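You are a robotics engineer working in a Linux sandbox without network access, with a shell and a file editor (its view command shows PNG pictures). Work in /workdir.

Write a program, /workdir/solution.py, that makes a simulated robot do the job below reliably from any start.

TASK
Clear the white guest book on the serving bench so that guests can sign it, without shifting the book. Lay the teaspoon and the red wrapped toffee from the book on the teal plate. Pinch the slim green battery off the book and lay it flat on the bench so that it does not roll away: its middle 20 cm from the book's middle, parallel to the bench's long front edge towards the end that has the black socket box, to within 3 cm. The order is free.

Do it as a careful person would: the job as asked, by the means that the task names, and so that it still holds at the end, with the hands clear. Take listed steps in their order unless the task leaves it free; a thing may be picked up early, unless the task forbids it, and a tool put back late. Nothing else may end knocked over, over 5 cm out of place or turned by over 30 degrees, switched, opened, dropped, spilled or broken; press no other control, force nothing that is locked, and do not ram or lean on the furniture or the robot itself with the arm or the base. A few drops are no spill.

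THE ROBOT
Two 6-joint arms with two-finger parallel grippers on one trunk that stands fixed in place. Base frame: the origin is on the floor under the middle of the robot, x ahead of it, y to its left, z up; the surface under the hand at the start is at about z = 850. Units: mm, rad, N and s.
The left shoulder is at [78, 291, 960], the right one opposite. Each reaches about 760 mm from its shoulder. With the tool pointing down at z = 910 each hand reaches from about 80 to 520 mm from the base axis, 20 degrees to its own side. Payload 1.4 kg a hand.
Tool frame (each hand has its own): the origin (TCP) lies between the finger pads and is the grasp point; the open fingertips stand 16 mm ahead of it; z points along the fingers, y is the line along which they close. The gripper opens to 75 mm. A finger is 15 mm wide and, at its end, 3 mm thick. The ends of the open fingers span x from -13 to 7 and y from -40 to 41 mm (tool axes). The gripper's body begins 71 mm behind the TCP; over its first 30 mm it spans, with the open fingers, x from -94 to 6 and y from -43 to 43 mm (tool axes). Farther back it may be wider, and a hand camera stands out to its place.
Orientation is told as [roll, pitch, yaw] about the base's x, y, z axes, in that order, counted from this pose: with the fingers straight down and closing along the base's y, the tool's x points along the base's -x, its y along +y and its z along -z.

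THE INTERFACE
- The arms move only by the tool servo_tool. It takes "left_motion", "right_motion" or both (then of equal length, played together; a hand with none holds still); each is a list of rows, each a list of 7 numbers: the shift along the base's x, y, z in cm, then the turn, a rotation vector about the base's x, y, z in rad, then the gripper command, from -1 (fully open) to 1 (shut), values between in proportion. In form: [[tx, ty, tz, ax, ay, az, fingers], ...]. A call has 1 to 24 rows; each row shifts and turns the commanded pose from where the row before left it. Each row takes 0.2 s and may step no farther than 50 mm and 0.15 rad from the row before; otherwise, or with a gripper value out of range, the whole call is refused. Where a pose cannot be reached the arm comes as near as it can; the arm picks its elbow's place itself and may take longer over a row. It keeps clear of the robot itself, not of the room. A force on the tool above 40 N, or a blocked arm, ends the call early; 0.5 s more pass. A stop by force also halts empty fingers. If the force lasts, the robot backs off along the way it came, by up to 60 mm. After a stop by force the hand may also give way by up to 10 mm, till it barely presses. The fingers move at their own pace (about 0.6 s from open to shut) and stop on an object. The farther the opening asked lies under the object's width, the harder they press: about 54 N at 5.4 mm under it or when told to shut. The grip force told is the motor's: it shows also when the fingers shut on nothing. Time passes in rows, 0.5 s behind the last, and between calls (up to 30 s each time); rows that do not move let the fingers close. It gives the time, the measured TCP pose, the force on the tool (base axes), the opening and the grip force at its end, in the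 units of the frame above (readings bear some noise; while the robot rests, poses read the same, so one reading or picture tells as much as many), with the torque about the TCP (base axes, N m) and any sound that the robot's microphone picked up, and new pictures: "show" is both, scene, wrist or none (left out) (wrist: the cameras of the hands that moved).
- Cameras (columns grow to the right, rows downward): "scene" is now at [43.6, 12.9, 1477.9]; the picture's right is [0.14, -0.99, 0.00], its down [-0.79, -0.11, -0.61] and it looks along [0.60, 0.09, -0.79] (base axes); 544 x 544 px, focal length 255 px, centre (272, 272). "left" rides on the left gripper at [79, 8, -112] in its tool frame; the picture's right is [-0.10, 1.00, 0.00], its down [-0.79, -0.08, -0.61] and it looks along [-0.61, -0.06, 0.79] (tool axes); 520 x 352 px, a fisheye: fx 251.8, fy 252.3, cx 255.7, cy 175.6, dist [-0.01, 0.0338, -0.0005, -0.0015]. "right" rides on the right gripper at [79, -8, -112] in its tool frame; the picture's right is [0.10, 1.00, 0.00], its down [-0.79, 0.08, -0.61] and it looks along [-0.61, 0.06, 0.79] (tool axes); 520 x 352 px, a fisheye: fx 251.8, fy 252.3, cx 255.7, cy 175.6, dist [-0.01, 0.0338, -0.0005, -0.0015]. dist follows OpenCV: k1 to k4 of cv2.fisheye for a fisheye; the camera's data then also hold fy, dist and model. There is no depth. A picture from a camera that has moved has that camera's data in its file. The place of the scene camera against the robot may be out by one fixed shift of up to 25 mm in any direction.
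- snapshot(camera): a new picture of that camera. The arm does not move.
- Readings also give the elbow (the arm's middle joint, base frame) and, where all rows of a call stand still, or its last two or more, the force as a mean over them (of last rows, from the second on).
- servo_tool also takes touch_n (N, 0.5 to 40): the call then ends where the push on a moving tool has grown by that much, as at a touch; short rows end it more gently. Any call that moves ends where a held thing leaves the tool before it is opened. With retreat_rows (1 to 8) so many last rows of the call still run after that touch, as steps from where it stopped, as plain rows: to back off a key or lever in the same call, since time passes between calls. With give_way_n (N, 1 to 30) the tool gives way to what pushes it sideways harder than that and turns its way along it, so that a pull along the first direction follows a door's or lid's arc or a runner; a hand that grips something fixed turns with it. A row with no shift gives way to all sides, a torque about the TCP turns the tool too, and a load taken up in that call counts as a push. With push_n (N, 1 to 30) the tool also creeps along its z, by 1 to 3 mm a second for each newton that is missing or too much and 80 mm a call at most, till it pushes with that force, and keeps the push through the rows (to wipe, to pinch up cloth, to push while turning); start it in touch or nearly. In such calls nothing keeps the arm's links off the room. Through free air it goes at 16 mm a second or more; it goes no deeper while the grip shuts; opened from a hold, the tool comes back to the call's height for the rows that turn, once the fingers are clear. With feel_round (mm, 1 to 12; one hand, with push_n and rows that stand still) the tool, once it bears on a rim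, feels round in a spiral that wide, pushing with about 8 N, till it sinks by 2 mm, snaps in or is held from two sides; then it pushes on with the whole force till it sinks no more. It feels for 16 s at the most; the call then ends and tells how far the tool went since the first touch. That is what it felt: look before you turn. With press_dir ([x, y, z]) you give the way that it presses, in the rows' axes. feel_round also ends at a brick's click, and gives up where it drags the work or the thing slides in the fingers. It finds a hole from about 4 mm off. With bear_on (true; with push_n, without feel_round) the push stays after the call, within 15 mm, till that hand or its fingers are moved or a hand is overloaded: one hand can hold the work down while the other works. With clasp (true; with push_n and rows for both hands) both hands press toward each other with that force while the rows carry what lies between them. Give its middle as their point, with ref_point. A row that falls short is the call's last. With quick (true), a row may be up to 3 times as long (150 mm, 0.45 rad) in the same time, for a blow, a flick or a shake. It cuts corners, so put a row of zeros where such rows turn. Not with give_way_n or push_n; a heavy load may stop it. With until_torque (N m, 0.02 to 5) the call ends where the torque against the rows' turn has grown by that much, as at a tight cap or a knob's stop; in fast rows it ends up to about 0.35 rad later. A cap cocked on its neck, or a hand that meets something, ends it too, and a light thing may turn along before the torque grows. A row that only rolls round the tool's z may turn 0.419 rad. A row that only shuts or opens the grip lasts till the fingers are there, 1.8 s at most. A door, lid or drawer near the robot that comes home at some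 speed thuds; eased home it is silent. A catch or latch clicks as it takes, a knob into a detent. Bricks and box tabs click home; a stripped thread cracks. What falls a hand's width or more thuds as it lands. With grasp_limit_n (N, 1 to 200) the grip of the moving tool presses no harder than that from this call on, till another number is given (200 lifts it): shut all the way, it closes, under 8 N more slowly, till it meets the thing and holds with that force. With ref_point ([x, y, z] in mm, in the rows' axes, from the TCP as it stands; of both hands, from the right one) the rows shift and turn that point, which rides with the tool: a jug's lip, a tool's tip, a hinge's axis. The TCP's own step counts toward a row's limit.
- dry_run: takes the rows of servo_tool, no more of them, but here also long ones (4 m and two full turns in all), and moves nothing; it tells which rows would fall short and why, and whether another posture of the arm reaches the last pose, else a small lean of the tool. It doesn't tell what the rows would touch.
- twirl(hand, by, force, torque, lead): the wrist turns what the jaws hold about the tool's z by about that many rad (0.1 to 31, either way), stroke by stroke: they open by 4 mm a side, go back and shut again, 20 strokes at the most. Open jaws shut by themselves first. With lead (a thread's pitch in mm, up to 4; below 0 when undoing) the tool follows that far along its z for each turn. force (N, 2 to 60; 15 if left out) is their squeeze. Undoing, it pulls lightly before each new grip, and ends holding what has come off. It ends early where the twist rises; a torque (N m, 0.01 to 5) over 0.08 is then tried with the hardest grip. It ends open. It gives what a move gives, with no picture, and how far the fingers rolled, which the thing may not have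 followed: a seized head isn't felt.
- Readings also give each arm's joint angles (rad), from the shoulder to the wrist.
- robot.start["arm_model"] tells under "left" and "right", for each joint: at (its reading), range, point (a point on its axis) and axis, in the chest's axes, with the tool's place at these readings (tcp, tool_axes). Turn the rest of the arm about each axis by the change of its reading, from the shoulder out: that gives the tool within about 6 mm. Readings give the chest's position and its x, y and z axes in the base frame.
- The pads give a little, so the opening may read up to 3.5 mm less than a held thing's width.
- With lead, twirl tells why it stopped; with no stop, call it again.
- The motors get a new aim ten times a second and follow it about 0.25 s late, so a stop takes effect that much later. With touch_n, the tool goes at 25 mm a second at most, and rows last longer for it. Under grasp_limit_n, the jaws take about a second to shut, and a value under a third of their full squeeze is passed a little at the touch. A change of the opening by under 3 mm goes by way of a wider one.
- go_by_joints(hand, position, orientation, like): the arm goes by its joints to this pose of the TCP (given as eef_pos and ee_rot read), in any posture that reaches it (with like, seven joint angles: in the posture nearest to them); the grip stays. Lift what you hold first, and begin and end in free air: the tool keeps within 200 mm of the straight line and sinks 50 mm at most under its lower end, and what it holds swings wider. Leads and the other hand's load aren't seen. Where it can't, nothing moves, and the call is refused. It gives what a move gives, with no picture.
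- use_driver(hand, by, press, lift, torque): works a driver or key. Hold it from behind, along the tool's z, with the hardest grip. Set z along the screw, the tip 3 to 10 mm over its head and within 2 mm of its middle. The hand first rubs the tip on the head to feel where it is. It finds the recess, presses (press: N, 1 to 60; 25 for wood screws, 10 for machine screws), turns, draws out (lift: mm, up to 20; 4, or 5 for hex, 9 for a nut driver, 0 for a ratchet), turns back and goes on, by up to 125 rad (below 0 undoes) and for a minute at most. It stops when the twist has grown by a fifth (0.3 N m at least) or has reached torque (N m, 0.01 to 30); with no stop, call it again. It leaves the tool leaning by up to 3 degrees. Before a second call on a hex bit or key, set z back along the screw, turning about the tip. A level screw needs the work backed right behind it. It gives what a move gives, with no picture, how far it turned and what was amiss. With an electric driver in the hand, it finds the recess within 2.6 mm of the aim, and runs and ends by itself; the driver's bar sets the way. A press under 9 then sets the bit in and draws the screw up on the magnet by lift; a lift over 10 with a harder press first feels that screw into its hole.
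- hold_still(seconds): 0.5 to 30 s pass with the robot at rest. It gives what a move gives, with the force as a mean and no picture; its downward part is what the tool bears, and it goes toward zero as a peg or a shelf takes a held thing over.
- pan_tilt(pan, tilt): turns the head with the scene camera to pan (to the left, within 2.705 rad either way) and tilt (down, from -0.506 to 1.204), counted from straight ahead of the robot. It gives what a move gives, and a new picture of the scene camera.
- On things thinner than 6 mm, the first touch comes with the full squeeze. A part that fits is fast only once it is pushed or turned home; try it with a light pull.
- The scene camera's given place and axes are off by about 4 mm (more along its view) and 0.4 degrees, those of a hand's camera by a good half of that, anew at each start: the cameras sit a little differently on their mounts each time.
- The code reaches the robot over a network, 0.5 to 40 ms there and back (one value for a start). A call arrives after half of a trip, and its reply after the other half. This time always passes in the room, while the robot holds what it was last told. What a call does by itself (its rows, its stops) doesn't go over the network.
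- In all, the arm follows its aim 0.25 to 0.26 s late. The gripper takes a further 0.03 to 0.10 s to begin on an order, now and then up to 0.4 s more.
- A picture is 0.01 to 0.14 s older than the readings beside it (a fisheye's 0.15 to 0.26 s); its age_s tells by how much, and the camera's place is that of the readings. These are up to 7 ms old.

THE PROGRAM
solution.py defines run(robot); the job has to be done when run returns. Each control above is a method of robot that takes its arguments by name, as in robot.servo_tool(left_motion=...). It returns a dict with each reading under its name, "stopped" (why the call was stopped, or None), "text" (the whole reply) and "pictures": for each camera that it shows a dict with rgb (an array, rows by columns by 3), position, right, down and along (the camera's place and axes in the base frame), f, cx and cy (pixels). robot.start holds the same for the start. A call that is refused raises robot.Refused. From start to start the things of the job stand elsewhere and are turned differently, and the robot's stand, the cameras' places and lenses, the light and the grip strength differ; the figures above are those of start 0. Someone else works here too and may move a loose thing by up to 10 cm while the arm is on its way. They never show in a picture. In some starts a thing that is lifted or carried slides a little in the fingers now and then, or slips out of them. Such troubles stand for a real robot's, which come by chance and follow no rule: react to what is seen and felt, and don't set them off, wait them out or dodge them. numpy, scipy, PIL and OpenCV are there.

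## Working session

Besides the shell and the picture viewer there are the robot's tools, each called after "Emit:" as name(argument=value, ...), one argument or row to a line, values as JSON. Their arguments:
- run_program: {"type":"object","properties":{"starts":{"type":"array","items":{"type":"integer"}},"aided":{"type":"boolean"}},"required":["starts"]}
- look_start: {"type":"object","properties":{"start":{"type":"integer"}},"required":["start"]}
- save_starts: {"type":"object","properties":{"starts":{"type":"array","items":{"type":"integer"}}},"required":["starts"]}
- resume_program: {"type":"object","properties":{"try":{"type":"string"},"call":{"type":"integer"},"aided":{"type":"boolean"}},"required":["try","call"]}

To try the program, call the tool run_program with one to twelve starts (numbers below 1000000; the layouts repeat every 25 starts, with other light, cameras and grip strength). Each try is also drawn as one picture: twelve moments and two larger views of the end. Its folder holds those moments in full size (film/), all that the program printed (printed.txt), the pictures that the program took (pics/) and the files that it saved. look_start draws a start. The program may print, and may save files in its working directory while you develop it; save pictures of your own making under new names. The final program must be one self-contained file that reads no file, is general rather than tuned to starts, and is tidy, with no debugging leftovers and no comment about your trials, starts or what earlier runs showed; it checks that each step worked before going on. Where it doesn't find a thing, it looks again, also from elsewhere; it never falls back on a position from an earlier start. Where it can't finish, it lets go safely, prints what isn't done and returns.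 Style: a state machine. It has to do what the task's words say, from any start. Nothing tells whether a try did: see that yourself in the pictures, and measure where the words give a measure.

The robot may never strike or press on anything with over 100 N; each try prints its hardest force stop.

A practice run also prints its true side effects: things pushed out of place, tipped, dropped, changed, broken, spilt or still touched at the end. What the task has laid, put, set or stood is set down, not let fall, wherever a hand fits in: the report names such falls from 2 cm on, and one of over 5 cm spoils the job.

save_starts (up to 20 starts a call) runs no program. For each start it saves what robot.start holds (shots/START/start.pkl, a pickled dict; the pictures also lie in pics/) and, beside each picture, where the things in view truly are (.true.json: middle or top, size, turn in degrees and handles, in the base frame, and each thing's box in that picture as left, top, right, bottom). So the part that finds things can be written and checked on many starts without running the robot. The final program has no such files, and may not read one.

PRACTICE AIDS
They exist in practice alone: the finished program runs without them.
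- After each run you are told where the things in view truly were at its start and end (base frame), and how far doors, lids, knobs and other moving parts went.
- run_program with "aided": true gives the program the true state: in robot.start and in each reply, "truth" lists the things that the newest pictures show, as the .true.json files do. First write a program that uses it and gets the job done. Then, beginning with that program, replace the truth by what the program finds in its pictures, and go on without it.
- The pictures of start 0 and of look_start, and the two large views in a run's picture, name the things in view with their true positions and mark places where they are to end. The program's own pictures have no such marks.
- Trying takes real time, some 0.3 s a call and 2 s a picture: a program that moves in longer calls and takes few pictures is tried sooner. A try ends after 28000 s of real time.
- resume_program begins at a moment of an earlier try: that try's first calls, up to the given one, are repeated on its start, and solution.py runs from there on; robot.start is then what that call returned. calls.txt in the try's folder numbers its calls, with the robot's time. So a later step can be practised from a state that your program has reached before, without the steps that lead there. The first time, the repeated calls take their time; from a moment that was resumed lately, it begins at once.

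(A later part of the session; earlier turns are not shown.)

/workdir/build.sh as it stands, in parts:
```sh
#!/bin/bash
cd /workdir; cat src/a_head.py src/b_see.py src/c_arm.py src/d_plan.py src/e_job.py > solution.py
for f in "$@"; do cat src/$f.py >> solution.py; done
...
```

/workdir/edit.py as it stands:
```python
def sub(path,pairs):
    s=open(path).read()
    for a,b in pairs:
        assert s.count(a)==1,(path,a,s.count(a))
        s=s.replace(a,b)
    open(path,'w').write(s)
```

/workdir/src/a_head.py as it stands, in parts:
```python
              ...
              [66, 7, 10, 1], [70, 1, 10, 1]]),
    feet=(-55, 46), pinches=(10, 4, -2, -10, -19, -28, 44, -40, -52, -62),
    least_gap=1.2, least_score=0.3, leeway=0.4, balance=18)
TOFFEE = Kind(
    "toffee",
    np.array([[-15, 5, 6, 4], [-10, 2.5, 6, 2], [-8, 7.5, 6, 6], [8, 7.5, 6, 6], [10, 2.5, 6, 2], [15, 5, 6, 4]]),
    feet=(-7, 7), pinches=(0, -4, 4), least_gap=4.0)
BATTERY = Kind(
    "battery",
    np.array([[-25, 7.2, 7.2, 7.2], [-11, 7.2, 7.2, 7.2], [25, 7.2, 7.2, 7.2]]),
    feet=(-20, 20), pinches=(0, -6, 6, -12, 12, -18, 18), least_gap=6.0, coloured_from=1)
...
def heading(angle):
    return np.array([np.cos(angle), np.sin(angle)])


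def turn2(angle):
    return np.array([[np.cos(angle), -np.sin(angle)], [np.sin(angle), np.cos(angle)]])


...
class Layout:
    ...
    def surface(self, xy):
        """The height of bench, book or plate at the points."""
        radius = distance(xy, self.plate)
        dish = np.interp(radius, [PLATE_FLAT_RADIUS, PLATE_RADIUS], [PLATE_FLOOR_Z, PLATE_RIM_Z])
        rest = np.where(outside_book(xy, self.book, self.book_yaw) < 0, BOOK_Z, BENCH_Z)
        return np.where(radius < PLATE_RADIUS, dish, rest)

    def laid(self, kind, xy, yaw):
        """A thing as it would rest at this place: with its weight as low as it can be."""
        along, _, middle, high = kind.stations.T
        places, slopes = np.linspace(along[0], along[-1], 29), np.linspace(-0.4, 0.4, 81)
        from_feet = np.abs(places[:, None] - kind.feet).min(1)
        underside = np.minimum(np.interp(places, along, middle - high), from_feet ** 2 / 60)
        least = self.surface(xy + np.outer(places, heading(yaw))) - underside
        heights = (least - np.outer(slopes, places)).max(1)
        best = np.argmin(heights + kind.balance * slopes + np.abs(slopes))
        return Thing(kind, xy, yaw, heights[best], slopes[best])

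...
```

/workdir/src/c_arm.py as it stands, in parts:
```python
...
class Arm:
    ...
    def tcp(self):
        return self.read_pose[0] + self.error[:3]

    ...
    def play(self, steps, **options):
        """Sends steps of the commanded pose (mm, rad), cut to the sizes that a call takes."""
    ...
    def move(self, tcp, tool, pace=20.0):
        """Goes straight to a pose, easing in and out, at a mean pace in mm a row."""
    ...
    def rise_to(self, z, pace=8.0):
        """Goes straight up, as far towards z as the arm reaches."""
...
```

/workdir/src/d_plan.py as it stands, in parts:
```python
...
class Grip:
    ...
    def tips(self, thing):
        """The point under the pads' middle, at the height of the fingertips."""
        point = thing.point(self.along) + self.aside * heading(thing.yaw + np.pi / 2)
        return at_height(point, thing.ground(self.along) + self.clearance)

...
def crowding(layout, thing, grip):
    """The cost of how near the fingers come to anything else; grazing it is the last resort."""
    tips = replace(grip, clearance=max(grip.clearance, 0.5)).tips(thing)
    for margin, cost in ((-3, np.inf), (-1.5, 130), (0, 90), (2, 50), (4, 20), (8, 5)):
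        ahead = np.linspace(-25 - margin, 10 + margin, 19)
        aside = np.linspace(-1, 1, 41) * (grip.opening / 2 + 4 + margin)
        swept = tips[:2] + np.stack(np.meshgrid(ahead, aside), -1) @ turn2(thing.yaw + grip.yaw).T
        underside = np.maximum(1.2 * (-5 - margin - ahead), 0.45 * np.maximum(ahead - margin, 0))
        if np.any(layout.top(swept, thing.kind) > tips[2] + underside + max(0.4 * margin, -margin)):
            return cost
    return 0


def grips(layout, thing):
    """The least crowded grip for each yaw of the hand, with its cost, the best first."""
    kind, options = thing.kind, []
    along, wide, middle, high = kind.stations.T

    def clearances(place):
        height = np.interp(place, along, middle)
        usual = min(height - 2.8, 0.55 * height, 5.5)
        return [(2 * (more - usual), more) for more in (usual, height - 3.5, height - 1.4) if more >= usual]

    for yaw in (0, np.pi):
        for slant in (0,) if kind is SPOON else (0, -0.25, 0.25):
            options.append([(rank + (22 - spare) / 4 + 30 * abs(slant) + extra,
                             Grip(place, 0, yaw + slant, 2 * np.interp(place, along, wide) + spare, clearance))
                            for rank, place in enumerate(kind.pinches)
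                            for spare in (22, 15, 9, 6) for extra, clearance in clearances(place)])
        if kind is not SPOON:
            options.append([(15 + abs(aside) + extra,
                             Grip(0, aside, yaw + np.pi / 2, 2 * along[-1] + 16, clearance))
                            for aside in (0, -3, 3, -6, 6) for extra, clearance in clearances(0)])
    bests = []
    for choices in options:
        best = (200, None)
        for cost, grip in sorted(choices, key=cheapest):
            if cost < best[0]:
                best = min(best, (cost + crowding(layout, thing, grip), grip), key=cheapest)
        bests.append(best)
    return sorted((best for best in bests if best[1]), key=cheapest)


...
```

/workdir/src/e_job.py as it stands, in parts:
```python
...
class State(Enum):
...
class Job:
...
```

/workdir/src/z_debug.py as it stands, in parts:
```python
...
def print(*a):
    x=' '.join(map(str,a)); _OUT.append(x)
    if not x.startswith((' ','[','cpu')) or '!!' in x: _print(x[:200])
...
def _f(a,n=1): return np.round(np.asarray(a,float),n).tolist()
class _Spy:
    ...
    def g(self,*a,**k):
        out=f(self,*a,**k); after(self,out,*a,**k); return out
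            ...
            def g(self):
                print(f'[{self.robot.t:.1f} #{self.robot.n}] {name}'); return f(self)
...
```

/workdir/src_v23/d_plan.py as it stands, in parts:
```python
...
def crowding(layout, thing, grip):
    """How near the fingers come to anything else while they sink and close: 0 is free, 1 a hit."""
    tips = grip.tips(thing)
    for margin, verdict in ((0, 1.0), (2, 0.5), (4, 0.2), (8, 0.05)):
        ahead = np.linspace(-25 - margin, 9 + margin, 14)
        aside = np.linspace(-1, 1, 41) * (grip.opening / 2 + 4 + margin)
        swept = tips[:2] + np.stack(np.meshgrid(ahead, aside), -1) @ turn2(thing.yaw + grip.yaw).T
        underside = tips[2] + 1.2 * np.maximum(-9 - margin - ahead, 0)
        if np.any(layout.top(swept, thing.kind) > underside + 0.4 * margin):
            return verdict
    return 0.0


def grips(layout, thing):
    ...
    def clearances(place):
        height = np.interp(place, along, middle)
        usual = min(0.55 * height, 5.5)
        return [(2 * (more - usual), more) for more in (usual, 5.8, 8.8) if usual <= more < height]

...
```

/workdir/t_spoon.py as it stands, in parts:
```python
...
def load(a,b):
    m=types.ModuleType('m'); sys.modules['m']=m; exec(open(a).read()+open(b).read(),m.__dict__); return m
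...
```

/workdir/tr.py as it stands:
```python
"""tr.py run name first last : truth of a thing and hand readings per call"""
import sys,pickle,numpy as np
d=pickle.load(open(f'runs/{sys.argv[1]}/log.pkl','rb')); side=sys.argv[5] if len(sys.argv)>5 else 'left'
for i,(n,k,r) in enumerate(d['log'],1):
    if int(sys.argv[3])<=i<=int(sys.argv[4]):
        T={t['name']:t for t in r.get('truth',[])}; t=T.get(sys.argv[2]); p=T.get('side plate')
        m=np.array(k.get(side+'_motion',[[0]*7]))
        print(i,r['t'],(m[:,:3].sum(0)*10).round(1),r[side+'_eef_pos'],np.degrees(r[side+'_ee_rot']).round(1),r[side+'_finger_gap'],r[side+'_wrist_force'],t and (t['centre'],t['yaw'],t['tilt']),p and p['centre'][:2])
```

Emit:
run_program(
  starts=[16,19,21,2,1,5,11,14],
  aided=true,
)

```text
start 16: the program ran to its end; ended at 153 s after 114 calls; force stops 0; side effects: none; picture: runs/025_start16/film.png
truly, at the start (base frame, mm): teaspoon middle [459.0, 104.0, 868.0], turned 0.0 degrees; side plate middle [432.0, 258.0, 860.0], turned 177.0 degrees; wrapped toffee middle [459.0, 49.0, 867.0], turned 0.0 degrees; aa battery middle [459.0, -26.0, 868.0], turned 0.0 degrees; serving bench left end top [460.0, 50.0, 850.0], turned 0.0 degrees; tea bag middle [625.0, -390.0, 853.0]; tea bag middle [615.0, -465.0, 853.0]; top serving bench drawer middle [607.0, -250.0, 660.0], slid to 0.0 (shut 0.0, open 638.0); guest book middle [459.0, 34.0, 855.0], turned 0.0 degrees; mug middle [680.0, -540.0, 897.0], turned -110.0 degrees; milk jug middle [780.0, -380.0, 900.0], turned -100.0 degrees; sugar bowl middle [800.0, -230.0, 878.0], turned 0.0 degrees; mug middle [660.0, -670.0, 897.0], turned -60.0 degrees; kitchen scale tare button middle [624.0, 340.0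, 869.0], slid to -0.0 (shut 0.0, open 2.0)
truly, at the end (base frame, mm): teaspoon middle [441.0, 257.0, 863.0], turned -3.0 degrees; side plate middle [432.0, 258.0, 860.0], turned 177.0 degrees; wrapped toffee middle [459.0, 49.0, 867.0], turned 0.0 degrees; aa battery middle [459.0, -28.0, 868.0], turned 0.0 degrees; serving bench left end top [460.0, 50.0, 850.0], turned 0.0 degrees; tea bag middle [615.0, -465.0, 853.0]; tea bag middle [625.0, -390.0, 853.0]; kitchen scale tare button middle [624.0, 340.0, 869.0], slid to -0.0 (shut 0.0, open 2.0); mug middle [680.0, -540.0, 897.0], turned -110.0 degrees; mug middle [660.0, -670.0, 897.0], turned -60.0 degrees; kitchen scale middle [710.0, 395.0, 859.0], turned -90.0 degrees
truly, parts that move: top serving bench drawer slides from 0 (shut) to 638 (open) mm: 0 at the start, 0 to 0 on the way, 0 at the end; kitchen scale tare button slides from 0 (shut) to 2 (open) mm: -0 at the start, -0 to -0 on the way, -0 at the end; white lantern door turns from 0 (shut) to 120 (open) degrees: 0 at the start, 0 to 0 on the way, 0 at the end; white lantern carry ring turns from 0 (shut) to 95 (open) degrees: 0 at the start, 0 to 0 on the way, 0 at the end; left serving bench door turns from 0 (shut) to 108 (open) degrees: 0 at the start, 0 to 0 on the way, 0 at the end
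   !! 45.9 ["left joints allow a turn about the tool's z of: [2.443, -1.745]", 'stopped in row 6 (left hand): the held thing left the tool; the commanded pose is now the measured one']
carry: stopped in row 6 (left hand): the held thing left the tool; the commanded pose is now the measured one
Not done: battery, toffee

start 19: the program ran to its end; ended at 208 s after 112 calls; force stops 0; side effects: teaspoon doesn't lie flat; picture: runs/025_start19/film.png
truly, at the start (base frame, mm): teaspoon middle [512.0, 95.0, 868.0], turned 0.0 degrees; side plate middle [520.0, 240.0, 860.0], turned 0.0 degrees; wrapped toffee middle [512.0, 40.0, 867.0], turned 0.0 degrees; aa battery middle [512.0, -35.0, 868.0], turned 0.0 degrees; serving bench left end top [510.0, 0.0, 850.0], turned 0.0 degrees; tea bag middle [675.0, -440.0, 853.0]; guest book middle [512.0, 25.0, 855.0], turned 0.0 degrees; tea bag middle [665.0, -515.0, 853.0]; top serving bench drawer middle [657.0, -300.0, 660.0], slid to 0.0 (shut 0.0, open 638.0); kitchen scale tare button middle [674.0, 290.0, 869.0], slid to -0.0 (shut 0.0, open 2.0); mug middle [730.0, -590.0, 897.0], turned -110.0 degrees
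truly, at the end (base frame, mm): teaspoon middle [509.0, 142.0, 855.0], turned 4.0 degrees; side plate middle [519.0, 241.0, 860.0], turned 1.0 degrees; wrapped toffee middle [512.0, 40.0, 867.0], turned 0.0 degrees; aa battery middle [512.0, -36.0, 868.0], turned 0.0 degrees; serving bench left end top [510.0, 0.0, 850.0], turned 0.0 degrees; tea bag middle [665.0, -515.0, 853.0]; tea bag middle [675.0, -440.0, 853.0]; kitchen scale tare button middle [674.0, 290.0, 869.0], slid to -0.0 (shut 0.0, open 2.0)
truly, parts that move: top serving bench drawer slides from 0 (shut) to 638 (open) mm: 0 at the start, 0 to 0 on the way, 0 at the end; kitchen scale tare button slides from 0 (shut) to 2 (open) mm: -0 at the start, -0 to -0 on the way, -0 at the end; white lantern door turns from 0 (shut) to 120 (open) degrees: 0 at the start, 0 to 0 on the way, 0 at the end; white lantern carry ring turns from 0 (shut) to 95 (open) degrees: 0 at the start, 0 to 0 on the way, 0 at the end; left serving bench door turns from 0 (shut) to 108 (open) degrees: 0 at the start, 0 to 0 on the way, 0 at the end
DROP teaspoon outside book 14.5 from plate 98.6 [509.0, 142.0, 855.0] 4.0 155
carry: test drop
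approach: the teaspoon isn't where it was
carry: the teaspoon has slipped out
pinch: the fingers missed the teaspoon
Not done: battery, teaspoon, toffee

start 21: the program ran to its end; ended at 260 s after 183 calls; force stops 0; side effects: plate was pushed out of place; picture: runs/025_start21/film.png
truly, at the start (base frame, mm): teaspoon middle [564.0, 91.0, 868.0], turned 0.0 degrees; side plate middle [549.0, 260.0, 860.0], turned 73.0 degrees; wrapped toffee middle [564.0, 36.0, 867.0], turned 0.0 degrees; aa battery middle [564.0, -39.0, 868.0], turned 0.0 degrees; serving bench left end top [560.0, 0.0, 850.0], turned 0.0 degrees; guest book middle [564.0, 21.0, 855.0], turned 0.0 degrees
truly, at the end (base frame, mm): teaspoon middle [537.0, 339.0, 863.0], turned -19.0 degrees; side plate middle [537.0, 334.0, 860.0], turned 88.0 degrees; wrapped toffee middle [564.0, 36.0, 867.0], turned 0.0 degrees; aa battery middle [564.0, -37.0, 868.0], turned 0.0 degrees; serving bench left end top [560.0, 0.0, 850.0], turned 0.0 degrees
truly, parts that move: white lantern door turns from 0 (shut) to 120 (open) degrees: 0 at the start, 0 to 0 on the way, 0 at the end; white lantern carry ring turns from 0 (shut) to 95 (open) degrees: 0 at the start, 0 to 0 on the way, 0 at the end; kitchen scale tare button slides from 0 (shut) to 2 (open) mm: -0 at the start, -0 to -0 on the way, -0 at the end; top serving bench drawer slides from 0 (shut) to 638 (open) mm: 0 at the start, 0 to 0 on the way, 0 at the end; left serving bench door turns from 0 (shut) to 108 (open) degrees: 0 at the start, 0 to 0 on the way, 0 at the end
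DROP teaspoon outside book 26.5 from plate 110.1 [554.0, 150.0, 857.0] -1.0 0
carry: test drop
   !! 97.1 ["left joints allow a turn about the tool's z of: [2.443, -1.745]", 'stopped in row 7 (left hand): the held thing left the tool; the commanded pose is now the measured one']
carry: stopped in row 7 (left hand): the held thing left the tool; the commanded pose is now the measured one
   !! 140.7 ["left joints allow a turn about the tool's z of: [2.094, -2.094]", 'stopped in row 6 (left hand): the held thing left the tool; the commanded pose is now the measured one']
carry: stopped in row 6 (left hand): the held thing left the tool; the commanded pose is now the measured one
Not done: battery, toffee

start 2: the program ran to its end; ended at 172 s after 127 calls; force stops 0; side effects: none; picture: runs/025_start2/film.png
truly, at the start (base frame, mm): teaspoon middle [532.0, 49.0, 868.0], turned 0.0 degrees; side plate middle [471.0, 235.0, 860.0], turned 165.0 degrees; wrapped toffee middle [532.0, -6.0, 867.0], turned 0.0 degrees; aa battery middle [532.0, -81.0, 868.0], turned 0.0 degrees; serving bench left end top [510.0, 0.0, 850.0], turned 0.0 degrees; kitchen scale tare button middle [674.0, 290.0, 869.0], slid to -0.0 (shut 0.0, open 2.0); guest book middle [532.0, -21.0, 855.0], turned 0.0 degrees; tea bag middle [675.0, -440.0, 853.0]; top serving bench drawer middle [657.0, -300.0, 660.0], slid to 0.0 (shut 0.0, open 638.0); tea bag middle [665.0, -515.0, 853.0]; kitchen scale middle [760.0, 345.0, 859.0], turned -90.0 degrees; white lantern door middle [802.0, 170.0, 942.0], turned to 0.0 degrees (shut 0.0, open 120.0); mug middle [730.0, -590.0, 897.0], turned -110.0 degrees; left serving bench door middle [391.0, 193.0, 450.0], turned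 to 0.0 degrees (shut 0.0, open 108.0)
truly, at the end (base frame, mm): teaspoon middle [482.0, 233.0, 864.0], turned -7.0 degrees; side plate middle [471.0, 235.0, 860.0], turned 165.0 degrees; wrapped toffee middle [532.0, -6.0, 867.0], turned 0.0 degrees; aa battery middle [532.0, -82.0, 868.0], turned 0.0 degrees; serving bench left end top [510.0, 0.0, 850.0], turned 0.0 degrees; tea bag middle [665.0, -515.0, 853.0]; tea bag middle [675.0, -440.0, 853.0]; kitchen scale tare button middle [674.0, 290.0, 869.0], slid to -0.0 (shut 0.0, open 2.0)
truly, parts that move: kitchen scale tare button slides from 0 (shut) to 2 (open) mm: -0 at the start, -0 to -0 on the way, -0 at the end; top serving bench drawer slides from 0 (shut) to 638 (open) mm: 0 at the start, 0 to 0 on the way, 0 at the end; white lantern door turns from 0 (shut) to 120 (open) degrees: 0 at the start, 0 to 0 on the way, 0 at the end; left serving bench door turns from 0 (shut) to 108 (open) degrees: 0 at the start, 0 to 0 on the way, 0 at the end; white lantern carry ring turns from 0 (shut) to 95 (open) degrees: 0 at the start, 0 to 0 on the way, 0 at the end
DROP teaspoon outside book 2.5 from plate 159.4 [522.0, 84.0, 863.0] -6.0 14
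carry: test drop
Not done: battery, toffee

start 1: the program ran to its end; ended at 111 s after 76 calls; force stops 0; side effects: none; picture: runs/025_start1/film.png
truly, at the start (base frame, mm): teaspoon middle [557.0, 4.0, 868.0], turned 0.0 degrees; side plate middle [540.0, 178.0, 860.0], turned -102.0 degrees; wrapped toffee middle [557.0, -51.0, 867.0], turned 0.0 degrees; aa battery middle [557.0, -126.0, 868.0], turned 0.0 degrees; serving bench left end top [560.0, -50.0, 850.0], turned 0.0 degrees; guest book middle [557.0, -66.0, 855.0], turned 0.0 degrees
truly, at the end (base frame, mm): teaspoon middle [549.0, 177.0, 863.0], turned -4.0 degrees; side plate middle [540.0, 178.0, 860.0], turned -102.0 degrees; wrapped toffee middle [557.0, -51.0, 867.0], turned 0.0 degrees; aa battery middle [557.0, -128.0, 868.0], turned 0.0 degrees; serving bench left end top [560.0, -50.0, 850.0], turned 0.0 degrees
truly, parts that move: white lantern door turns from 0 (shut) to 120 (open) degrees: 0 at the start, 0 to 0 on the way, 0 at the end; white lantern carry ring turns from 0 (shut) to 95 (open) degrees: 0 at the start, 0 to 0 on the way, 0 at the end; kitchen scale tare button slides from 0 (shut) to 2 (open) mm: -0 at the start, -0 to -0 on the way, -0 at the end; top serving bench drawer slides from 0 (shut) to 638 (open) mm: 0 at the start, 0 to 0 on the way, 0 at the end; left serving bench door turns from 0 (shut) to 108 (open) degrees: 0 at the start, 0 to 0 on the way, 0 at the end
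DROP teaspoon outside book 18.5 from plate 124.2 [557.0, 55.0, 857.0] -4.0 13
carry: test drop
Not done: battery, toffee

start 5: the program ran to its end; ended at 131 s after 96 calls; force stops 0; side effects: none; picture: runs/025_start5/film.png
truly, at the start (base frame, mm): teaspoon middle [589.0, 25.0, 868.0], turned 0.0 degrees; side plate middle [540.0, 186.0, 860.0], turned 94.0 degrees; wrapped toffee middle [589.0, -30.0, 867.0], turned 0.0 degrees; aa battery middle [589.0, -105.0, 868.0], turned 0.0 degrees; serving bench left end top [560.0, -50.0, 850.0], turned 0.0 degrees; guest book middle [589.0, -45.0, 855.0], turned 0.0 degrees; kitchen scale tare button middle [724.0, 240.0, 869.0], slid to -0.0 (shut 0.0, open 2.0); tea bag middle [725.0, -490.0, 853.0]; top serving bench drawer middle [707.0, -350.0, 660.0], slid to 0.0 (shut 0.0, open 638.0); tea bag middle [715.0, -565.0, 853.0]; kitchen scale middle [810.0, 295.0, 859.0], turned -90.0 degrees
truly, at the end (base frame, mm): teaspoon middle [549.0, 187.0, 863.0], turned -20.0 degrees; side plate middle [540.0, 186.0, 860.0], turned 94.0 degrees; wrapped toffee middle [589.0, -30.0, 867.0], turned 0.0 degrees; aa battery middle [589.0, -107.0, 868.0], turned 0.0 degrees; serving bench left end top [560.0, -50.0, 850.0], turned 0.0 degrees
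truly, parts that move: kitchen scale tare button slides from 0 (shut) to 2 (open) mm: -0 at the start, -0 to -0 on the way, -0 at the end; top serving bench drawer slides from 0 (shut) to 638 (open) mm: 0 at the start, 0 to 0 on the way, 0 at the end; white lantern door turns from 0 (shut) to 120 (open) degrees: 0 at the start, 0 to 0 on the way, 0 at the end; white lantern carry ring turns from 0 (shut) to 95 (open) degrees: 0 at the start, 0 to 0 on the way, 0 at the end; left serving bench door turns from 0 (shut) to 108 (open) degrees: 0 at the start, 0 to 0 on the way, 0 at the end
DROP teaspoon outside book 38.5 from plate 94.6 [569.0, 96.0, 869.0] -21.0 19
carry: test drop
Not done: battery, toffee

start 11: the program ran to its end; ended at 295 s after 227 calls; force stops 0; side effects: plate was pushed out of place; picture: runs/025_start11/film.png
truly, at the start (base frame, mm): teaspoon middle [536.0, 80.0, 868.0], turned 0.0 degrees; side plate middle [477.0, 250.0, 860.0], turned 11.0 degrees; wrapped toffee middle [536.0, 25.0, 867.0], turned 0.0 degrees; aa battery middle [536.0, -50.0, 868.0], turned 0.0 degrees; serving bench left end top [510.0, 0.0, 850.0], turned 0.0 degrees; guest book middle [536.0, 10.0, 855.0], turned 0.0 degrees
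truly, at the end (base frame, mm): teaspoon middle [440.0, 420.0, 863.0], turned 0.0 degrees; side plate middle [435.0, 422.0, 860.0], turned 6.0 degrees; wrapped toffee middle [536.0, 25.0, 867.0], turned 0.0 degrees; aa battery middle [536.0, -52.0, 868.0], turned 0.0 degrees; serving bench left end top [510.0, 0.0, 850.0], turned 0.0 degrees; tea bag middle [665.0, -515.0, 853.0]; tea bag middle [675.0, -440.0, 853.0]; kitchen scale tare button middle [674.0, 290.0, 869.0], slid to -0.0 (shut 0.0, open 2.0)
truly, parts that move: white lantern door turns from 0 (shut) to 120 (open) degrees: 0 at the start, 0 to 0 on the way, 0 at the end; white lantern carry ring turns from 0 (shut) to 95 (open) degrees: 0 at the start, 0 to 0 on the way, 0 at the end; kitchen scale tare button slides from 0 (shut) to 2 (open) mm: -0 at the start, -0 to -0 on the way, -0 at the end; left serving bench door turns from 0 (shut) to 108 (open) degrees: 0 at the start, 0 to 0 on the way, 0 at the end
DROP teaspoon outside book 33.5 from plate 107.7 [505.0, 146.0, 857.0] 17.0 13
carry: test drop
straddle: the fingers don't get round the teaspoon
   !! 227.1 ["left joints allow a turn about the tool's z of: [2.443, -1.745]", 'stopped in row 4 (left hand): the held thing left the tool; the commanded pose is now the measured one']
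carry: stopped in row 4 (left hand): the held thing left the tool; the commanded pose is now the measured one
Not done: battery, toffee

start 14: the program ran to its end; ended at 171 s after 119 calls; force stops 0; side effects: teaspoon doesn't lie flat; teaspoon was let fall 2 cm into its place; picture: runs/025_start14/film.png
truly, at the start (base frame, mm): teaspoon middle [525.0, 51.0, 868.0], turned 0.0 degrees; side plate middle [476.0, 251.0, 860.0], turned -151.0 degrees; wrapped toffee middle [525.0, -4.0, 867.0], turned 0.0 degrees; aa battery middle [525.0, -79.0, 868.0], turned 0.0 degrees; serving bench left end top [510.0, 0.0, 850.0], turned 0.0 degrees; guest book middle [525.0, -19.0, 855.0], turned 0.0 degrees
truly, at the end (base frame, mm): teaspoon middle [521.0, 83.0, 868.0], turned -3.0 degrees; side plate middle [476.0, 251.0, 860.0], turned -151.0 degrees; wrapped toffee middle [526.0, -4.0, 867.0], turned 0.0 degrees; aa battery middle [526.0, -81.0, 868.0], turned 0.0 degrees; serving bench left end top [510.0, 0.0, 850.0], turned 0.0 degrees; tea bag middle [665.0, -515.0, 853.0]; tea bag middle [675.0, -440.0, 853.0]; kitchen scale tare button middle [674.0, 290.0, 869.0], slid to -0.0 (shut 0.0, open 2.0)
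truly, parts that move: white lantern door turns from 0 (shut) to 120 (open) degrees: 0 at the start, 0 to 0 on the way, 0 at the end; white lantern carry ring turns from 0 (shut) to 95 (open) degrees: 0 at the start, 0 to 0 on the way, 0 at the end; top serving bench drawer slides from 0 (shut) to 638 (open) mm: 0 at the start, 0 to 0 on the way, 0 at the end; kitchen scale tare button slides from 0 (shut) to 2 (open) mm: -0 at the start, -0 to -0 on the way, -0 at the end
DROP teaspoon outside book -1.5 from plate 174.6 [520.0, 82.0, 868.0] -2.0 13
carry: test drop
back_off: the teaspoon doesn't keep still
Not done: battery, teaspoon, toffee
```

```bash
cd /workdir && for s in 21 11; do echo == $s; grep -v -e shift -e move runs/025_start$s/trace.txt | sed -n '/test drop/,$p' | grep -e plan -e '^carry' -e '^strad' -e survey -e 'fingers 0' -e touch | cut -c1-140 | uniq | head -24; done;  grep -v -e shift -e move runs/025_start14/trace.txt | cut -c1-130 | sed -n '/test drop/,$p' | head -40
```

```text
== 21
carry: test drop
    survey book [572.1, 16.0] edge 0.0 143.0 tea [554.8, 150.2] -0.2 z850 s0.00 (true [554.0, 150.0, 857.0] -1 tilt 0) | bat [565.1, -38.2] 
    plan teaspoon left along -62 aside 0 yaw 0.0 open 24.3 clear -0.6 tilt [25.0, 25.0] goal [565.0, 255.1] -0.2 cost 17.8
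    plan teaspoon left along -62 aside 0 yaw 0.0 open 18.3 clear -0.6 tilt [25.0, 25.0] goal [564.2, 254.8] -0.7 cost 19.2
      fingers 0.0 gap 8.0 43.2 [494.2, 146.0, 870.7]
carry: stopped in row 7 (left hand): the held thing left the tool; the commanded pose is now the measured one
    survey book [572.0, 16.0] edge 0.0 143.0 tea [547.8, 153.3] 0.1 z850 s0.00 (true [548.0, 153.0, 857.0] 0 tilt 0) | bat [565.1, -38.2] 0.
    plan teaspoon left along -62 aside 0 yaw 0.0 open 24.3 clear -0.6 tilt [25.0, 25.0] goal [564.9, 255.1] 0.1 cost 17.8
    plan teaspoon left along -62 aside 0 yaw 0.0 open 24.3 clear -0.6 tilt [25.0, 25.0] goal [563.8, 255.1] -0.4 cost 17.7
      fingers 0.0 gap 8.3 42.5 [488.2, 150.5, 869.9]
carry: stopped in row 6 (left hand): the held thing left the tool; the commanded pose is now the measured one
    survey book [572.6, 15.2] edge 0.0 144.0 tea [549.9, 249.7] -28.5 z859 s0.00 (true [552.0, 245.0, 870.0] -19 tilt 16) | bat [566.1, -38.
    plan teaspoon left along -2 aside 0 yaw 0.0 open 10.7 clear 8.6 tilt [25.0, 25.0] goal [552.0, 324.6] -28.5 cost 16.0
    plan teaspoon left along -28 aside 0 yaw 0.0 open 28.9 clear 2.7 tilt [25.0, 25.0] goal [550.8, 324.4] -17.5 cost 7.2
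    plan teaspoon left along 10 aside 0 yaw -180.0 open 18.8 clear 5.5 tilt [25.0, 25.0] goal [540.7, 328.2] 161.2 cost 4.1
    plan teaspoon left along 10 aside 0 yaw -180.0 open 25.8 clear 8.6 tilt [25.0, 25.0] goal [539.9, 328.8] 160.6 cost 8.8
      fingers 0.0 gap 4.1 24.0 [576.2, 231.4, 885.0]
      touch True z-expected [1.1, 0.2, 1.2] [9.0, 9.5, 7.4, 4.9, 2.8, 2.2, 1.8, 1.4, 1.2]
      touch True z-expected [4.0, 0.7, -2.1] [3.7, 2.2, 0.8, 0.4, -0.6, -2.4, -2.5, -2.7, -2.1]
    survey book [572.7, 15.8] edge 0.0 144.0 tea [539.7, 337.7] -19.7 z856 s0.00 (true [537.0, 339.0, 863.0] -19 tilt 5) | bat [566.1, -38.2
== 11
carry: test drop
    survey book [530.3, 3.4] edge 0.5 166.0 tea [505.6, 147.5] 18.9 z850 s0.00 (true [505.0, 146.0, 857.0] 17 tilt 13) | bat [539.0, -51.2] 
    plan teaspoon left along -52 aside 0 yaw 0.0 open 15.4 clear -1.3 tilt [25.0, 25.0] goal [476.2, 244.4] 18.9 cost 21.4
    plan teaspoon left along -52 aside 0 yaw 0.0 open 18.4 clear -1.3 tilt [25.0, 25.0] goal [475.9, 245.1] 19.3 cost 20.7
straddle: the fingers don't get round the teaspoon
    survey book [530.4, 3.2] edge 0.5 166.0 tea [505.6, 147.5] 18.9 z850 s0.00 (true [505.0, 146.0, 857.0] 17 tilt 13) | bat [533.4, -51.1] 
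    plan teaspoon left along -52 aside 0 yaw 0.0 open 15.4 clear -1.3 tilt [25.0, 25.0] goal [476.4, 244.2] 18.9 cost 21.4
    plan teaspoon left along -52 aside 0 yaw 0.0 open 15.4 clear -1.3 tilt [25.0, 25.0] goal [475.7, 245.1] 19.1 cost 21.4
      fingers 0.0 gap 7.8 38.8 [457.4, 127.1, 871.0]
      touch True z-expected [2.4, 0.2, -0.1] [7.5, 5.6, 5.3, 2.7, 0.8, 0.3, -0.3, -0.5, -0.1]
      touch True z-expected [1.8, -0.5, 2.3] [17.6, 14.6, 11.2, 7.2, 5.4, 2.9, 2.3, 2.1, 2.3]
    survey book [529.9, 2.2] edge 0.5 165.0 tea [460.5, 319.6] 17.7 z850 s0.00 (true [464.0, 322.0, 857.0] 18 tilt 5) | bat [532.3, -52.9] 6
    plan teaspoon left along -62 aside 0 yaw 0.0 open 18.3 clear -0.6 tilt [25.0, 25.0] goal [432.5, 413.6] 17.7 cost 19.1
    plan teaspoon left along -62 aside 0 yaw 0.0 open 18.3 clear -0.6 tilt [25.0, 25.0] goal [432.8, 414.5] 18.4 cost 19.2
      fingers 0.0 gap 8.0 34.4 [394.9, 293.4, 869.1]
carry: stopped in row 4 (left hand): the held thing left the tool; the commanded pose is now the measured one
    survey book [529.9, 2.0] edge 0.5 165.0 tea [460.3, 304.8] -3.8 z850 s0.00 (true [463.0, 307.0, 857.0] -2 tilt 18) | bat [533.8, -52.7] 
    plan teaspoon left along 10 aside 0 yaw 0.0 open 12.8 clear 5.5 tilt [25.0, 25.0] goal [432.6, 411.2] -3.8 cost 10.4
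    plan teaspoon left along 10 aside 0 yaw 0.0 open 12.8 clear 5.5 tilt [25.0, 25.0] goal [429.3, 406.9] -2.4 cost 10.1
      fingers 0.0 gap 4.6 27.3 [458.4, 297.9, 873.7]
      touch True z-expected [-0.2, 0.3, -1.0] [9.8, 7.5, 4.0, 2.2, 0.6, -0.7, -1.1, -1.3, -1.0]
      touch True z-expected [0.9, 0.4, 2.0] [13.4, 11.8, 9.2, 4.9, 3.0, 1.9, 1.7, 1.4, 2.0]
    survey book [529.9, 2.2] edge 0.5 165.0 tea [437.6, 416.8] 0.3 z856 s0.00 (true [440.0, 420.0, 863.0] 0 tilt 0) | bat [533.9, -51.1] -0.
carry: test drop
[37.1 #22] RECOVER
      fingers 25.8 gap 25.9 0.0 [522.4, 74.5, 912.4]
[38.4 #23] SURVEY
    survey book [525.1, -29.0] edge 0.5 155.3 tea [518.7, 84.5] -1.7 z856 s0.00 (true [520.0, 82.0, 868.0] -2 tilt 13) | bat [526.
[45.5 #27] CHOOSE
    plan teaspoon left along 10 aside 0 yaw 0.0 open 25.8 clear 5.5 tilt [25.0, 25.0] goal [481.8, 240.8] -1.7 cost 3.1
[45.5 #27] APPROACH
    look 30 [-2.1, -14.2, 7.5] [-2.2, -4.0, 2.5] plate [-45.8, 275.0] 62 29 off 8  
    sight tea [534.1, 86.4] -1.1 z850 s0.61 (true [520.0, 82.0, 868.0] -2 tilt 13) | bat [526.8, -79.8] -0.3 z861 s0.00 (true [525
    plan teaspoon left along 4 aside 0 yaw 0.0 open 26.2 clear 9.7 tilt [25.0, 25.0] goal [485.3, 245.9] -1.1 cost 102.5
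[53.6 #30] STRADDLE
    look 32 [-2.9, -15.9, 7.7] [-2.2, -4.2, 2.2] plate [-45.7, 275.0] 57 28 off 9  
    sight tea [538.0, 85.7] -1.6 z850 s0.59 (true [520.0, 82.0, 868.0] -2 tilt 13) | bat [526.8, -79.8] -0.3 z861 s0.00 (true [525
      creep False err [-1.0, 0.1, 3.1]
    look 47 [-3.7, -15.3, 6.8] [-2.1, -4.5, 2.9] plate [-49.1, 273.6] 49 28 off 12  
    sight tea [518.0, 85.9] -2.6 z855 s0.60 (true [520.0, 83.0, 868.0] -3 tilt 13) | bat [526.8, -79.8] -0.3 z861 s0.00 (true [525
[70.5 #47] BACK_OFF
[73.5 #48] APPROACH
    look 50 [-3.1, -14.0, 7.0] [-2.0, -4.1, 3.2] plate [-49.0, 273.9] 66 29 off 8  
    sight tea [533.8, 85.9] -1.2 z850 s0.56 (true [520.0, 83.0, 868.0] -3 tilt 13) | bat [526.8, -79.8] -0.3 z861 s0.00 (true [525
    plan teaspoon left along 4 aside 0 yaw 0.0 open 26.2 clear 9.7 tilt [25.0, 25.0] goal [482.1, 244.8] -1.2 cost 102.5
[75.2 #50] STRADDLE
    look 52 [-3.9, -16.9, 7.6] [-2.2, -4.2, 2.7] plate [-47.8, 273.4] 55 26 off 7  
    sight tea [537.3, 85.8] -1.2 z850 s0.61 (true [520.0, 83.0, 868.0] -3 tilt 13) | bat [526.8, -79.8] -0.3 z861 s0.00 (true [525
      creep True err [0.3, -0.1, 1.7]
    look 63 [-3.8, -16.0, 8.3] [-2.1, -4.2, 3.0] plate [-49.5, 274.1] 49 28 off 11  
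    sight tea [517.3, 86.2] -2.5 z855 s0.58 (true [520.0, 83.0, 868.0] -3 tilt 13) | bat [526.8, -79.8] -0.3 z861 s0.00 (true [525
[87.6 #63] BACK_OFF
[90.7 #64] APPROACH
    look 66 [-2.7, -14.3, 7.1] [-2.0, -4.1, 3.2] plate [-49.3, 273.8] 64 29 off 9  
    sight tea [515.6, 86.8] -2.1 z856 s0.58 (true [520.0, 83.0, 868.0] -3 tilt 13) | bat [526.8, -79.8] -0.3 z861 s0.00 (true [526
    plan teaspoon left along 10 aside 0 yaw 0.0 open 25.8 clear 5.5 tilt [25.0, 25.0] goal [481.8, 244.6] -2.1 cost 3.0
[92.4 #66] STRADDLE
    look 68 [-3.0, -14.4, 7.6] [-2.1, -4.1, 3.2] plate [-49.4, 274.1] 67 30 off 8  
    sight tea [535.1, 86.1] -0.7 z850 s0.56 (true [520.0, 83.0, 868.0] -3 tilt 13) | bat [526.8, -79.8] -0.3 z861 s0.00 (true [526
[95.8 #68] BACK_OFF
[99.0 #69] APPROACH
    look 71 [-4.3, -17.4, 7.3] [-2.2, -4.2, 2.6] plate [-48.0, 273.3] 54 27 off 8  
    sight tea [534.1, 86.1] -2.5 z850 s0.61 (true [520.0, 83.0, 868.0] -3 tilt 13) | bat [526.8, -79.8] -0.3 z861 s0.00 (true [526
```

```bash
cd /workdir && for r in runs/01[2-9]_* runs/02*_*; do n=$(grep -c '^carry: stopped.*left the tool\|^set_down: stopped.*left the tool' $r/printed.txt); echo "${r#runs/} $n"; done | awk '{split($1,a,"_start"); s[a[2]]=s[a[2]] " " a[1] ":" $2} END{for(k in s) print k, s[k]}' | sort -n; python3 tr.py 025_start16 teaspoon 14 32 | cut -c1-170
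```

```text
0  012:0 013:0 014:0 015:0
1  015:0 024:0 025:0
2  016:0 022:0 024:0 025:0
3  016:0 017:0
4  016:1
5  016:0 024:0 025:0
6  016:0 017:0
7  016:2
8  017:0
9  017:0 018:0 022:2
10  017:0
11  017:0 024:0 025:1
12  017:0
13  017:0
14  018:0 025:0
15  018:0
16  018:0 019:0 021:0 022:0 024:0 025:1
17  018:0
18  015:0
19  018:0 020:0 022:0 024:0 025:0
20  018:0
21  018:0 022:1 024:0 025:2
22  018:0
23  018:0 022:0 024:2
24  018:0
101  023:0
107  023:0
113  023:0
119  023:0
14 22.7 [-0.6 -0.2 -4.5] [468.2, 108.6, 884.9] [  4.5 -22.6  -6.1] 25.5 [0.9, -1.5, 2.8] ([459.0, 104.0, 868.0], 0.0, 0) [432.0, 258.0]
15 23.5 [-1.4  1.1 -3.4] [467.2, 110.6, 880.7] [  4.6 -22.4  -6. ] 25.5 [3.7, -2.8, 2.1] ([459.0, 104.0, 868.0], 0.0, 0) [432.0, 258.0]
16 24.2 [0. 0. 0.] [466.7, 110.3, 880.3] [  4.6 -22.4  -6.1] 25.5 [0.6, -0.3, 2.1] ([459.0, 104.0, 868.0], 0.0, 0) [432.0, 258.0]
17 26.1 [ 0. -1. -0.] [466.3, 109.9, 879.8] [  4.6 -22.4  -6.1] 25.5 [0.0, 0.1, 0.7] ([459.0, 104.0, 868.0], 0.0, 0) [432.0, 258.0]
18 26.8 [0. 0. 0.] [466.2, 109.9, 879.8] [  4.6 -22.4  -6.1] 25.5 [0.1, 0.2, 1.4] ([459.0, 104.0, 868.0], 0.0, 0) [432.0, 258.0]
19 28.4 [ 0. -1. -0.] [466.2, 109.5, 879.2] [  4.7 -22.3  -6.2] 25.5 [-3.7, 1.8, -0.5] ([459.0, 104.0, 868.0], 0.0, 0) [432.0, 258.0]
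20 29.1 [0. 0. 0.] [466.2, 109.5, 879.2] [  4.7 -22.3  -6.2] 25.5 [-2.7, 1.0, 0.4] ([459.0, 104.0, 868.0], 0.0, 0) [432.0, 258.0]
21 30.6 [ 0. -1. -0.] [466.2, 109.5, 879.2] [  4.7 -22.3  -6.2] 25.5 [-2.7, 1.8, 0.7] ([459.0, 104.0, 868.0], 0.0, 0) [432.0, 258.0]
22 31.3 [0. 0. 0.] [466.1, 109.3, 879.2] [  4.7 -22.3  -6.2] 25.5 [-2.7, 1.4, 0.7] ([459.0, 104.0, 868.0], 0.0, 0) [432.0, 258.0]
23 32.9 [ 0.  -0.9 -0. ] [465.7, 109.0, 878.1] [  4.8 -22.1  -6.3] 25.5 [1.7, -1.1, 0.9] ([459.0, 104.0, 868.0], 0.0, 0) [432.0, 258.0]
24 33.6 [0. 0. 0.] [465.6, 109.0, 877.9] [  4.8 -22.1  -6.2] 25.5 [-2.2, 1.5, 0.7] ([459.0, 104.0, 868.0], 0.0, 0) [432.0, 258.0]
25 35.2 [ 0. -1. -0.] [465.5, 108.6, 877.8] [  4.8 -22.1  -6.3] 25.5 [-2.7, 2.8, -0.1] ([459.0, 104.0, 868.0], 0.0, 0) [432.0, 258.0]
26 35.9 [0. 0. 0.] [465.5, 108.6, 877.8] [  4.8 -22.1  -6.3] 25.5 [-3.5, 3.5, 1.1] ([459.0, 104.0, 868.0], 0.0, 0) [432.0, 258.0]
27 37.4 [ 0.  -0.7 -0. ] [465.5, 108.5, 877.8] [  4.8 -22.1  -6.3] 25.5 [-2.5, 2.1, 0.1] ([459.0, 104.0, 868.0], 0.0, 0) [432.0, 258.0]
28 38.1 [0. 0. 0.] [465.6, 108.5, 877.8] [  4.8 -22.1  -6.3] 25.5 [-3.0, 2.0, 0.0] ([459.0, 104.0, 868.0], 0.0, 0) [432.0, 258.0]
29 39.5 [ 0.  -0.6 -0. ] [465.2, 107.6, 877.1] [  4.8 -22.1  -6.4] 25.5 [0.1, 0.0, 0.5] ([459.0, 104.0, 868.0], 0.0, 0) [432.0, 258.0]
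30 40.2 [0. 0. 0.] [465.2, 107.7, 876.9] [  4.8 -22.   -6.4] 25.5 [-2.9, 2.0, -0.6] ([459.0, 104.0, 868.0], 0.0, 0) [432.0, 258.0]
31 43.8 [0. 0. 0.] [465.6, 106.4, 877.1] [  4.9 -22.1  -6.6] 4.8 [-2.8, 3.2, -0.1] ([459.0, 103.0, 868.0], 0.0, 2) [432.0, 258.0]
32 45.9 [ 1.  -0.2 37.5] [465.7, 107.7, 902.9] [  5.  -21.9  -6.5] 0.0 [0.3, -0.1, -1.0] ([455.0, 109.0, 868.0], -2.0, 13) [432.0, 258.0]
```

```bash
cd /workdir && cat > t_slips.py <<'E'
import pickle,glob,numpy as np,sys
for run in sorted(glob.glob('runs/0[0-9][0-9]_*')):
    if run[5:8]<sys.argv[1]: continue
    try:
        if 'left the tool' not in open(run+'/printed.txt').read(): continue
        d=pickle.load(open(run+'/log.pkl','rb'))
    except Exception: continue
    log=d['log']
    for i,(name,kw,rep) in enumerate(log):
        if rep.get('stopped') and 'left the tool' in rep['stopped']:
            side='left' if 'left_motion' in kw else 'right'; rows=np.array(kw[side+'_motion'])
            j=max(k for k in range(i) if 'grasp_limit_n' in log[k][1]); g=log[j][2]
            print(run[5:],i,side,rep['stopped'][11:17],'of',len(rows),'sum',(rows[:,:3].sum(0)*10).round(),'since grip',round(rep['t']-g['t'],1),'moved',(np.array(rep[side+'_eef_pos'])-g[side+'_eef_pos']).round(),'gap',g[side+'_finger_gap'],g[side+'_grasp_force'],'then',log[i-1][2][side+'_finger_gap'])
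E
python3 t_slips.py 004
```

```text
014_start0 280 left row 1  of 6 sum [0. 0. 0.] since grip 35.7 moved [-9.  1.  5.] gap 27.4 20.9 then 50.5
016_start4 54 left row 16 of 17 sum [-47. 204.  11.] since grip 5.4 moved [-46. 195.  16.] gap 4.5 26.2 then 4.5
016_start7 60 left row 6  of 6 sum [-0.  1. 20.] since grip 2.4 moved [ 1. -1. 33.] gap 4.5 29.0 then 4.5
016_start7 85 left row 1  of 18 sum [-50. 217.  -3.] since grip 3.1 moved [-0.  0. 30.] gap 4.9 28.1 then 0.2
022_start21 15 right row 7  of 7 sum [  0. -87.  -3.] since grip 3.6 moved [  1. -84.  13.] gap 13.3 25.2 then 13.3
022_start9 103 left row 6  of 6 sum [ 2. -1. 38.] since grip 2.2 moved [ 1. -1. 20.] gap 4.7 25.0 then 4.7
022_start9 150 left row 12 of 12 sum [-151.   -2.    0.] since grip 4.9 moved [-146.   -1.   27.] gap 5.0 26.2 then 5.0
024_start23 36 left row 6  of 6 sum [ 1. -0. 24.] since grip 2.7 moved [-1.  1. 24.] gap 3.8 27.4 then 3.8
024_start23 57 left row 10 of 20 sum [-42. 247.   5.] since grip 4.5 moved [-17.  96.  29.] gap 4.3 26.9 then 4.3
025_start11 170 left row 4  of 8 sum [-19. 102.  -6.] since grip 3.3 moved [-12.  22.  32.] gap 8.0 34.4 then 7.9
025_start16 31 left row 6  of 6 sum [ 1. -0. 37.] since grip 2.1 moved [ 0.  1. 26.] gap 4.8 25.0 then 4.8
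025_start21 65 left row 7  of 7 sum [-0.  0. 41.] since grip 2.5 moved [-5.  2. 25.] gap 8.0 43.2 then 8.0
025_start21 95 left row 6  of 6 sum [-10.  74.  -4.] since grip 8.2 moved [  4. 176.  37.] gap 8.3 42.5 then 8.3
```

```bash
cd /workdir && python3 - <<'E'
from edit import sub
sub('src/a_head.py',[('(10, 4, -2, -10, -19, -28, 44, -40, -52, -62)','(10, 16, 4, -2, -10, -19, 44)'),
('''        along, _, middle, high = kind.stations.T
        places, slopes = np.linspace(along[0], along[-1], 29), np.linspace(-0.4, 0.4, 81)
        from_feet = np.abs(places[:, None] - kind.feet).min(1)
        underside = np.minimum(np.interp(places, along, middle - high), from_feet ** 2 / 60)
        least = self.surface(xy + np.outer(places, heading(yaw))) - underside
        heights = (least - np.outer(slopes, places)).max(1)
''','''        along, slopes = np.linspace(*kind.stations[[0, -1], 0], 29), np.linspace(-0.4, 0.4, 81)
        _, wide, middle, high = (np.interp(along, kind.stations[:, 0], column) for column in kind.stations.T)
        keel = np.minimum(middle - high, np.abs(along[:, None] - kind.feet).min(1) ** 2 / 60)
        across = np.linspace(-1, 1, 9)[:, None]
        points = xy + np.stack(np.broadcast_arrays(along, across * wide), -1) @ turn2(yaw).T
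        least = (self.surface(points) - keel - across ** 2 * (middle - keel)).max(0)
        heights = (least - np.outer(slopes, along)).max(1)
''')])
sub('src/d_plan.py',[('''    tips = replace(grip, clearance=max(grip.clearance, 0.5)).tips(thing)
''','''    tips = grip.tips(thing)
'''),('min(height - 2.8, 0.55 * height, 5.5)','min(0.55 * height, 5.5)'),
('''            options.append([(rank + (22 - spare)''','''            options.append([((place - kind.pinches[0]) ** 2 / 30 + (22 - spare)'''),
('for rank, place in enumerate(kind.pinches)','for place in kind.pinches')])
E
cat > src/x_hold.py <<'E'


_choose=Job.choose
def _only(self):
    self.attempts[BATTERY]=self.attempts[TOFFEE]=99
    return _choose(self)
Job.choose=_only
def _hold(self):
    arm=self.arm
    def tell(tag):
        arm.play(np.zeros((1,6)),show='wrist'); t=self.robot.truth['teaspoon']
        return f"{_f(np.array(t['centre'])-arm.tcp,0)}{t['yaw']:.0f}/{t['tilt']}g{arm.gap}".replace('.0','').replace(' ','')
    out=[tell('')]
    try:
        arm.rise_to(arm.tcp[2]+25,5); out.append(tell('')); p,R=arm.tcp,arm.tool
        for i in range(8):
            arm.move(p+[0,-30*(i%2==0),0],R,6); out.append(tell(''))
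    except Interrupted as e: out.append('SLIP '+str(e)[11:17])
    _print('HOLD',' '.join(out))
    return State.END
Job.carry=_hold
E
./build.sh z_debug x_hold
```

```text
1439 solution.py
```

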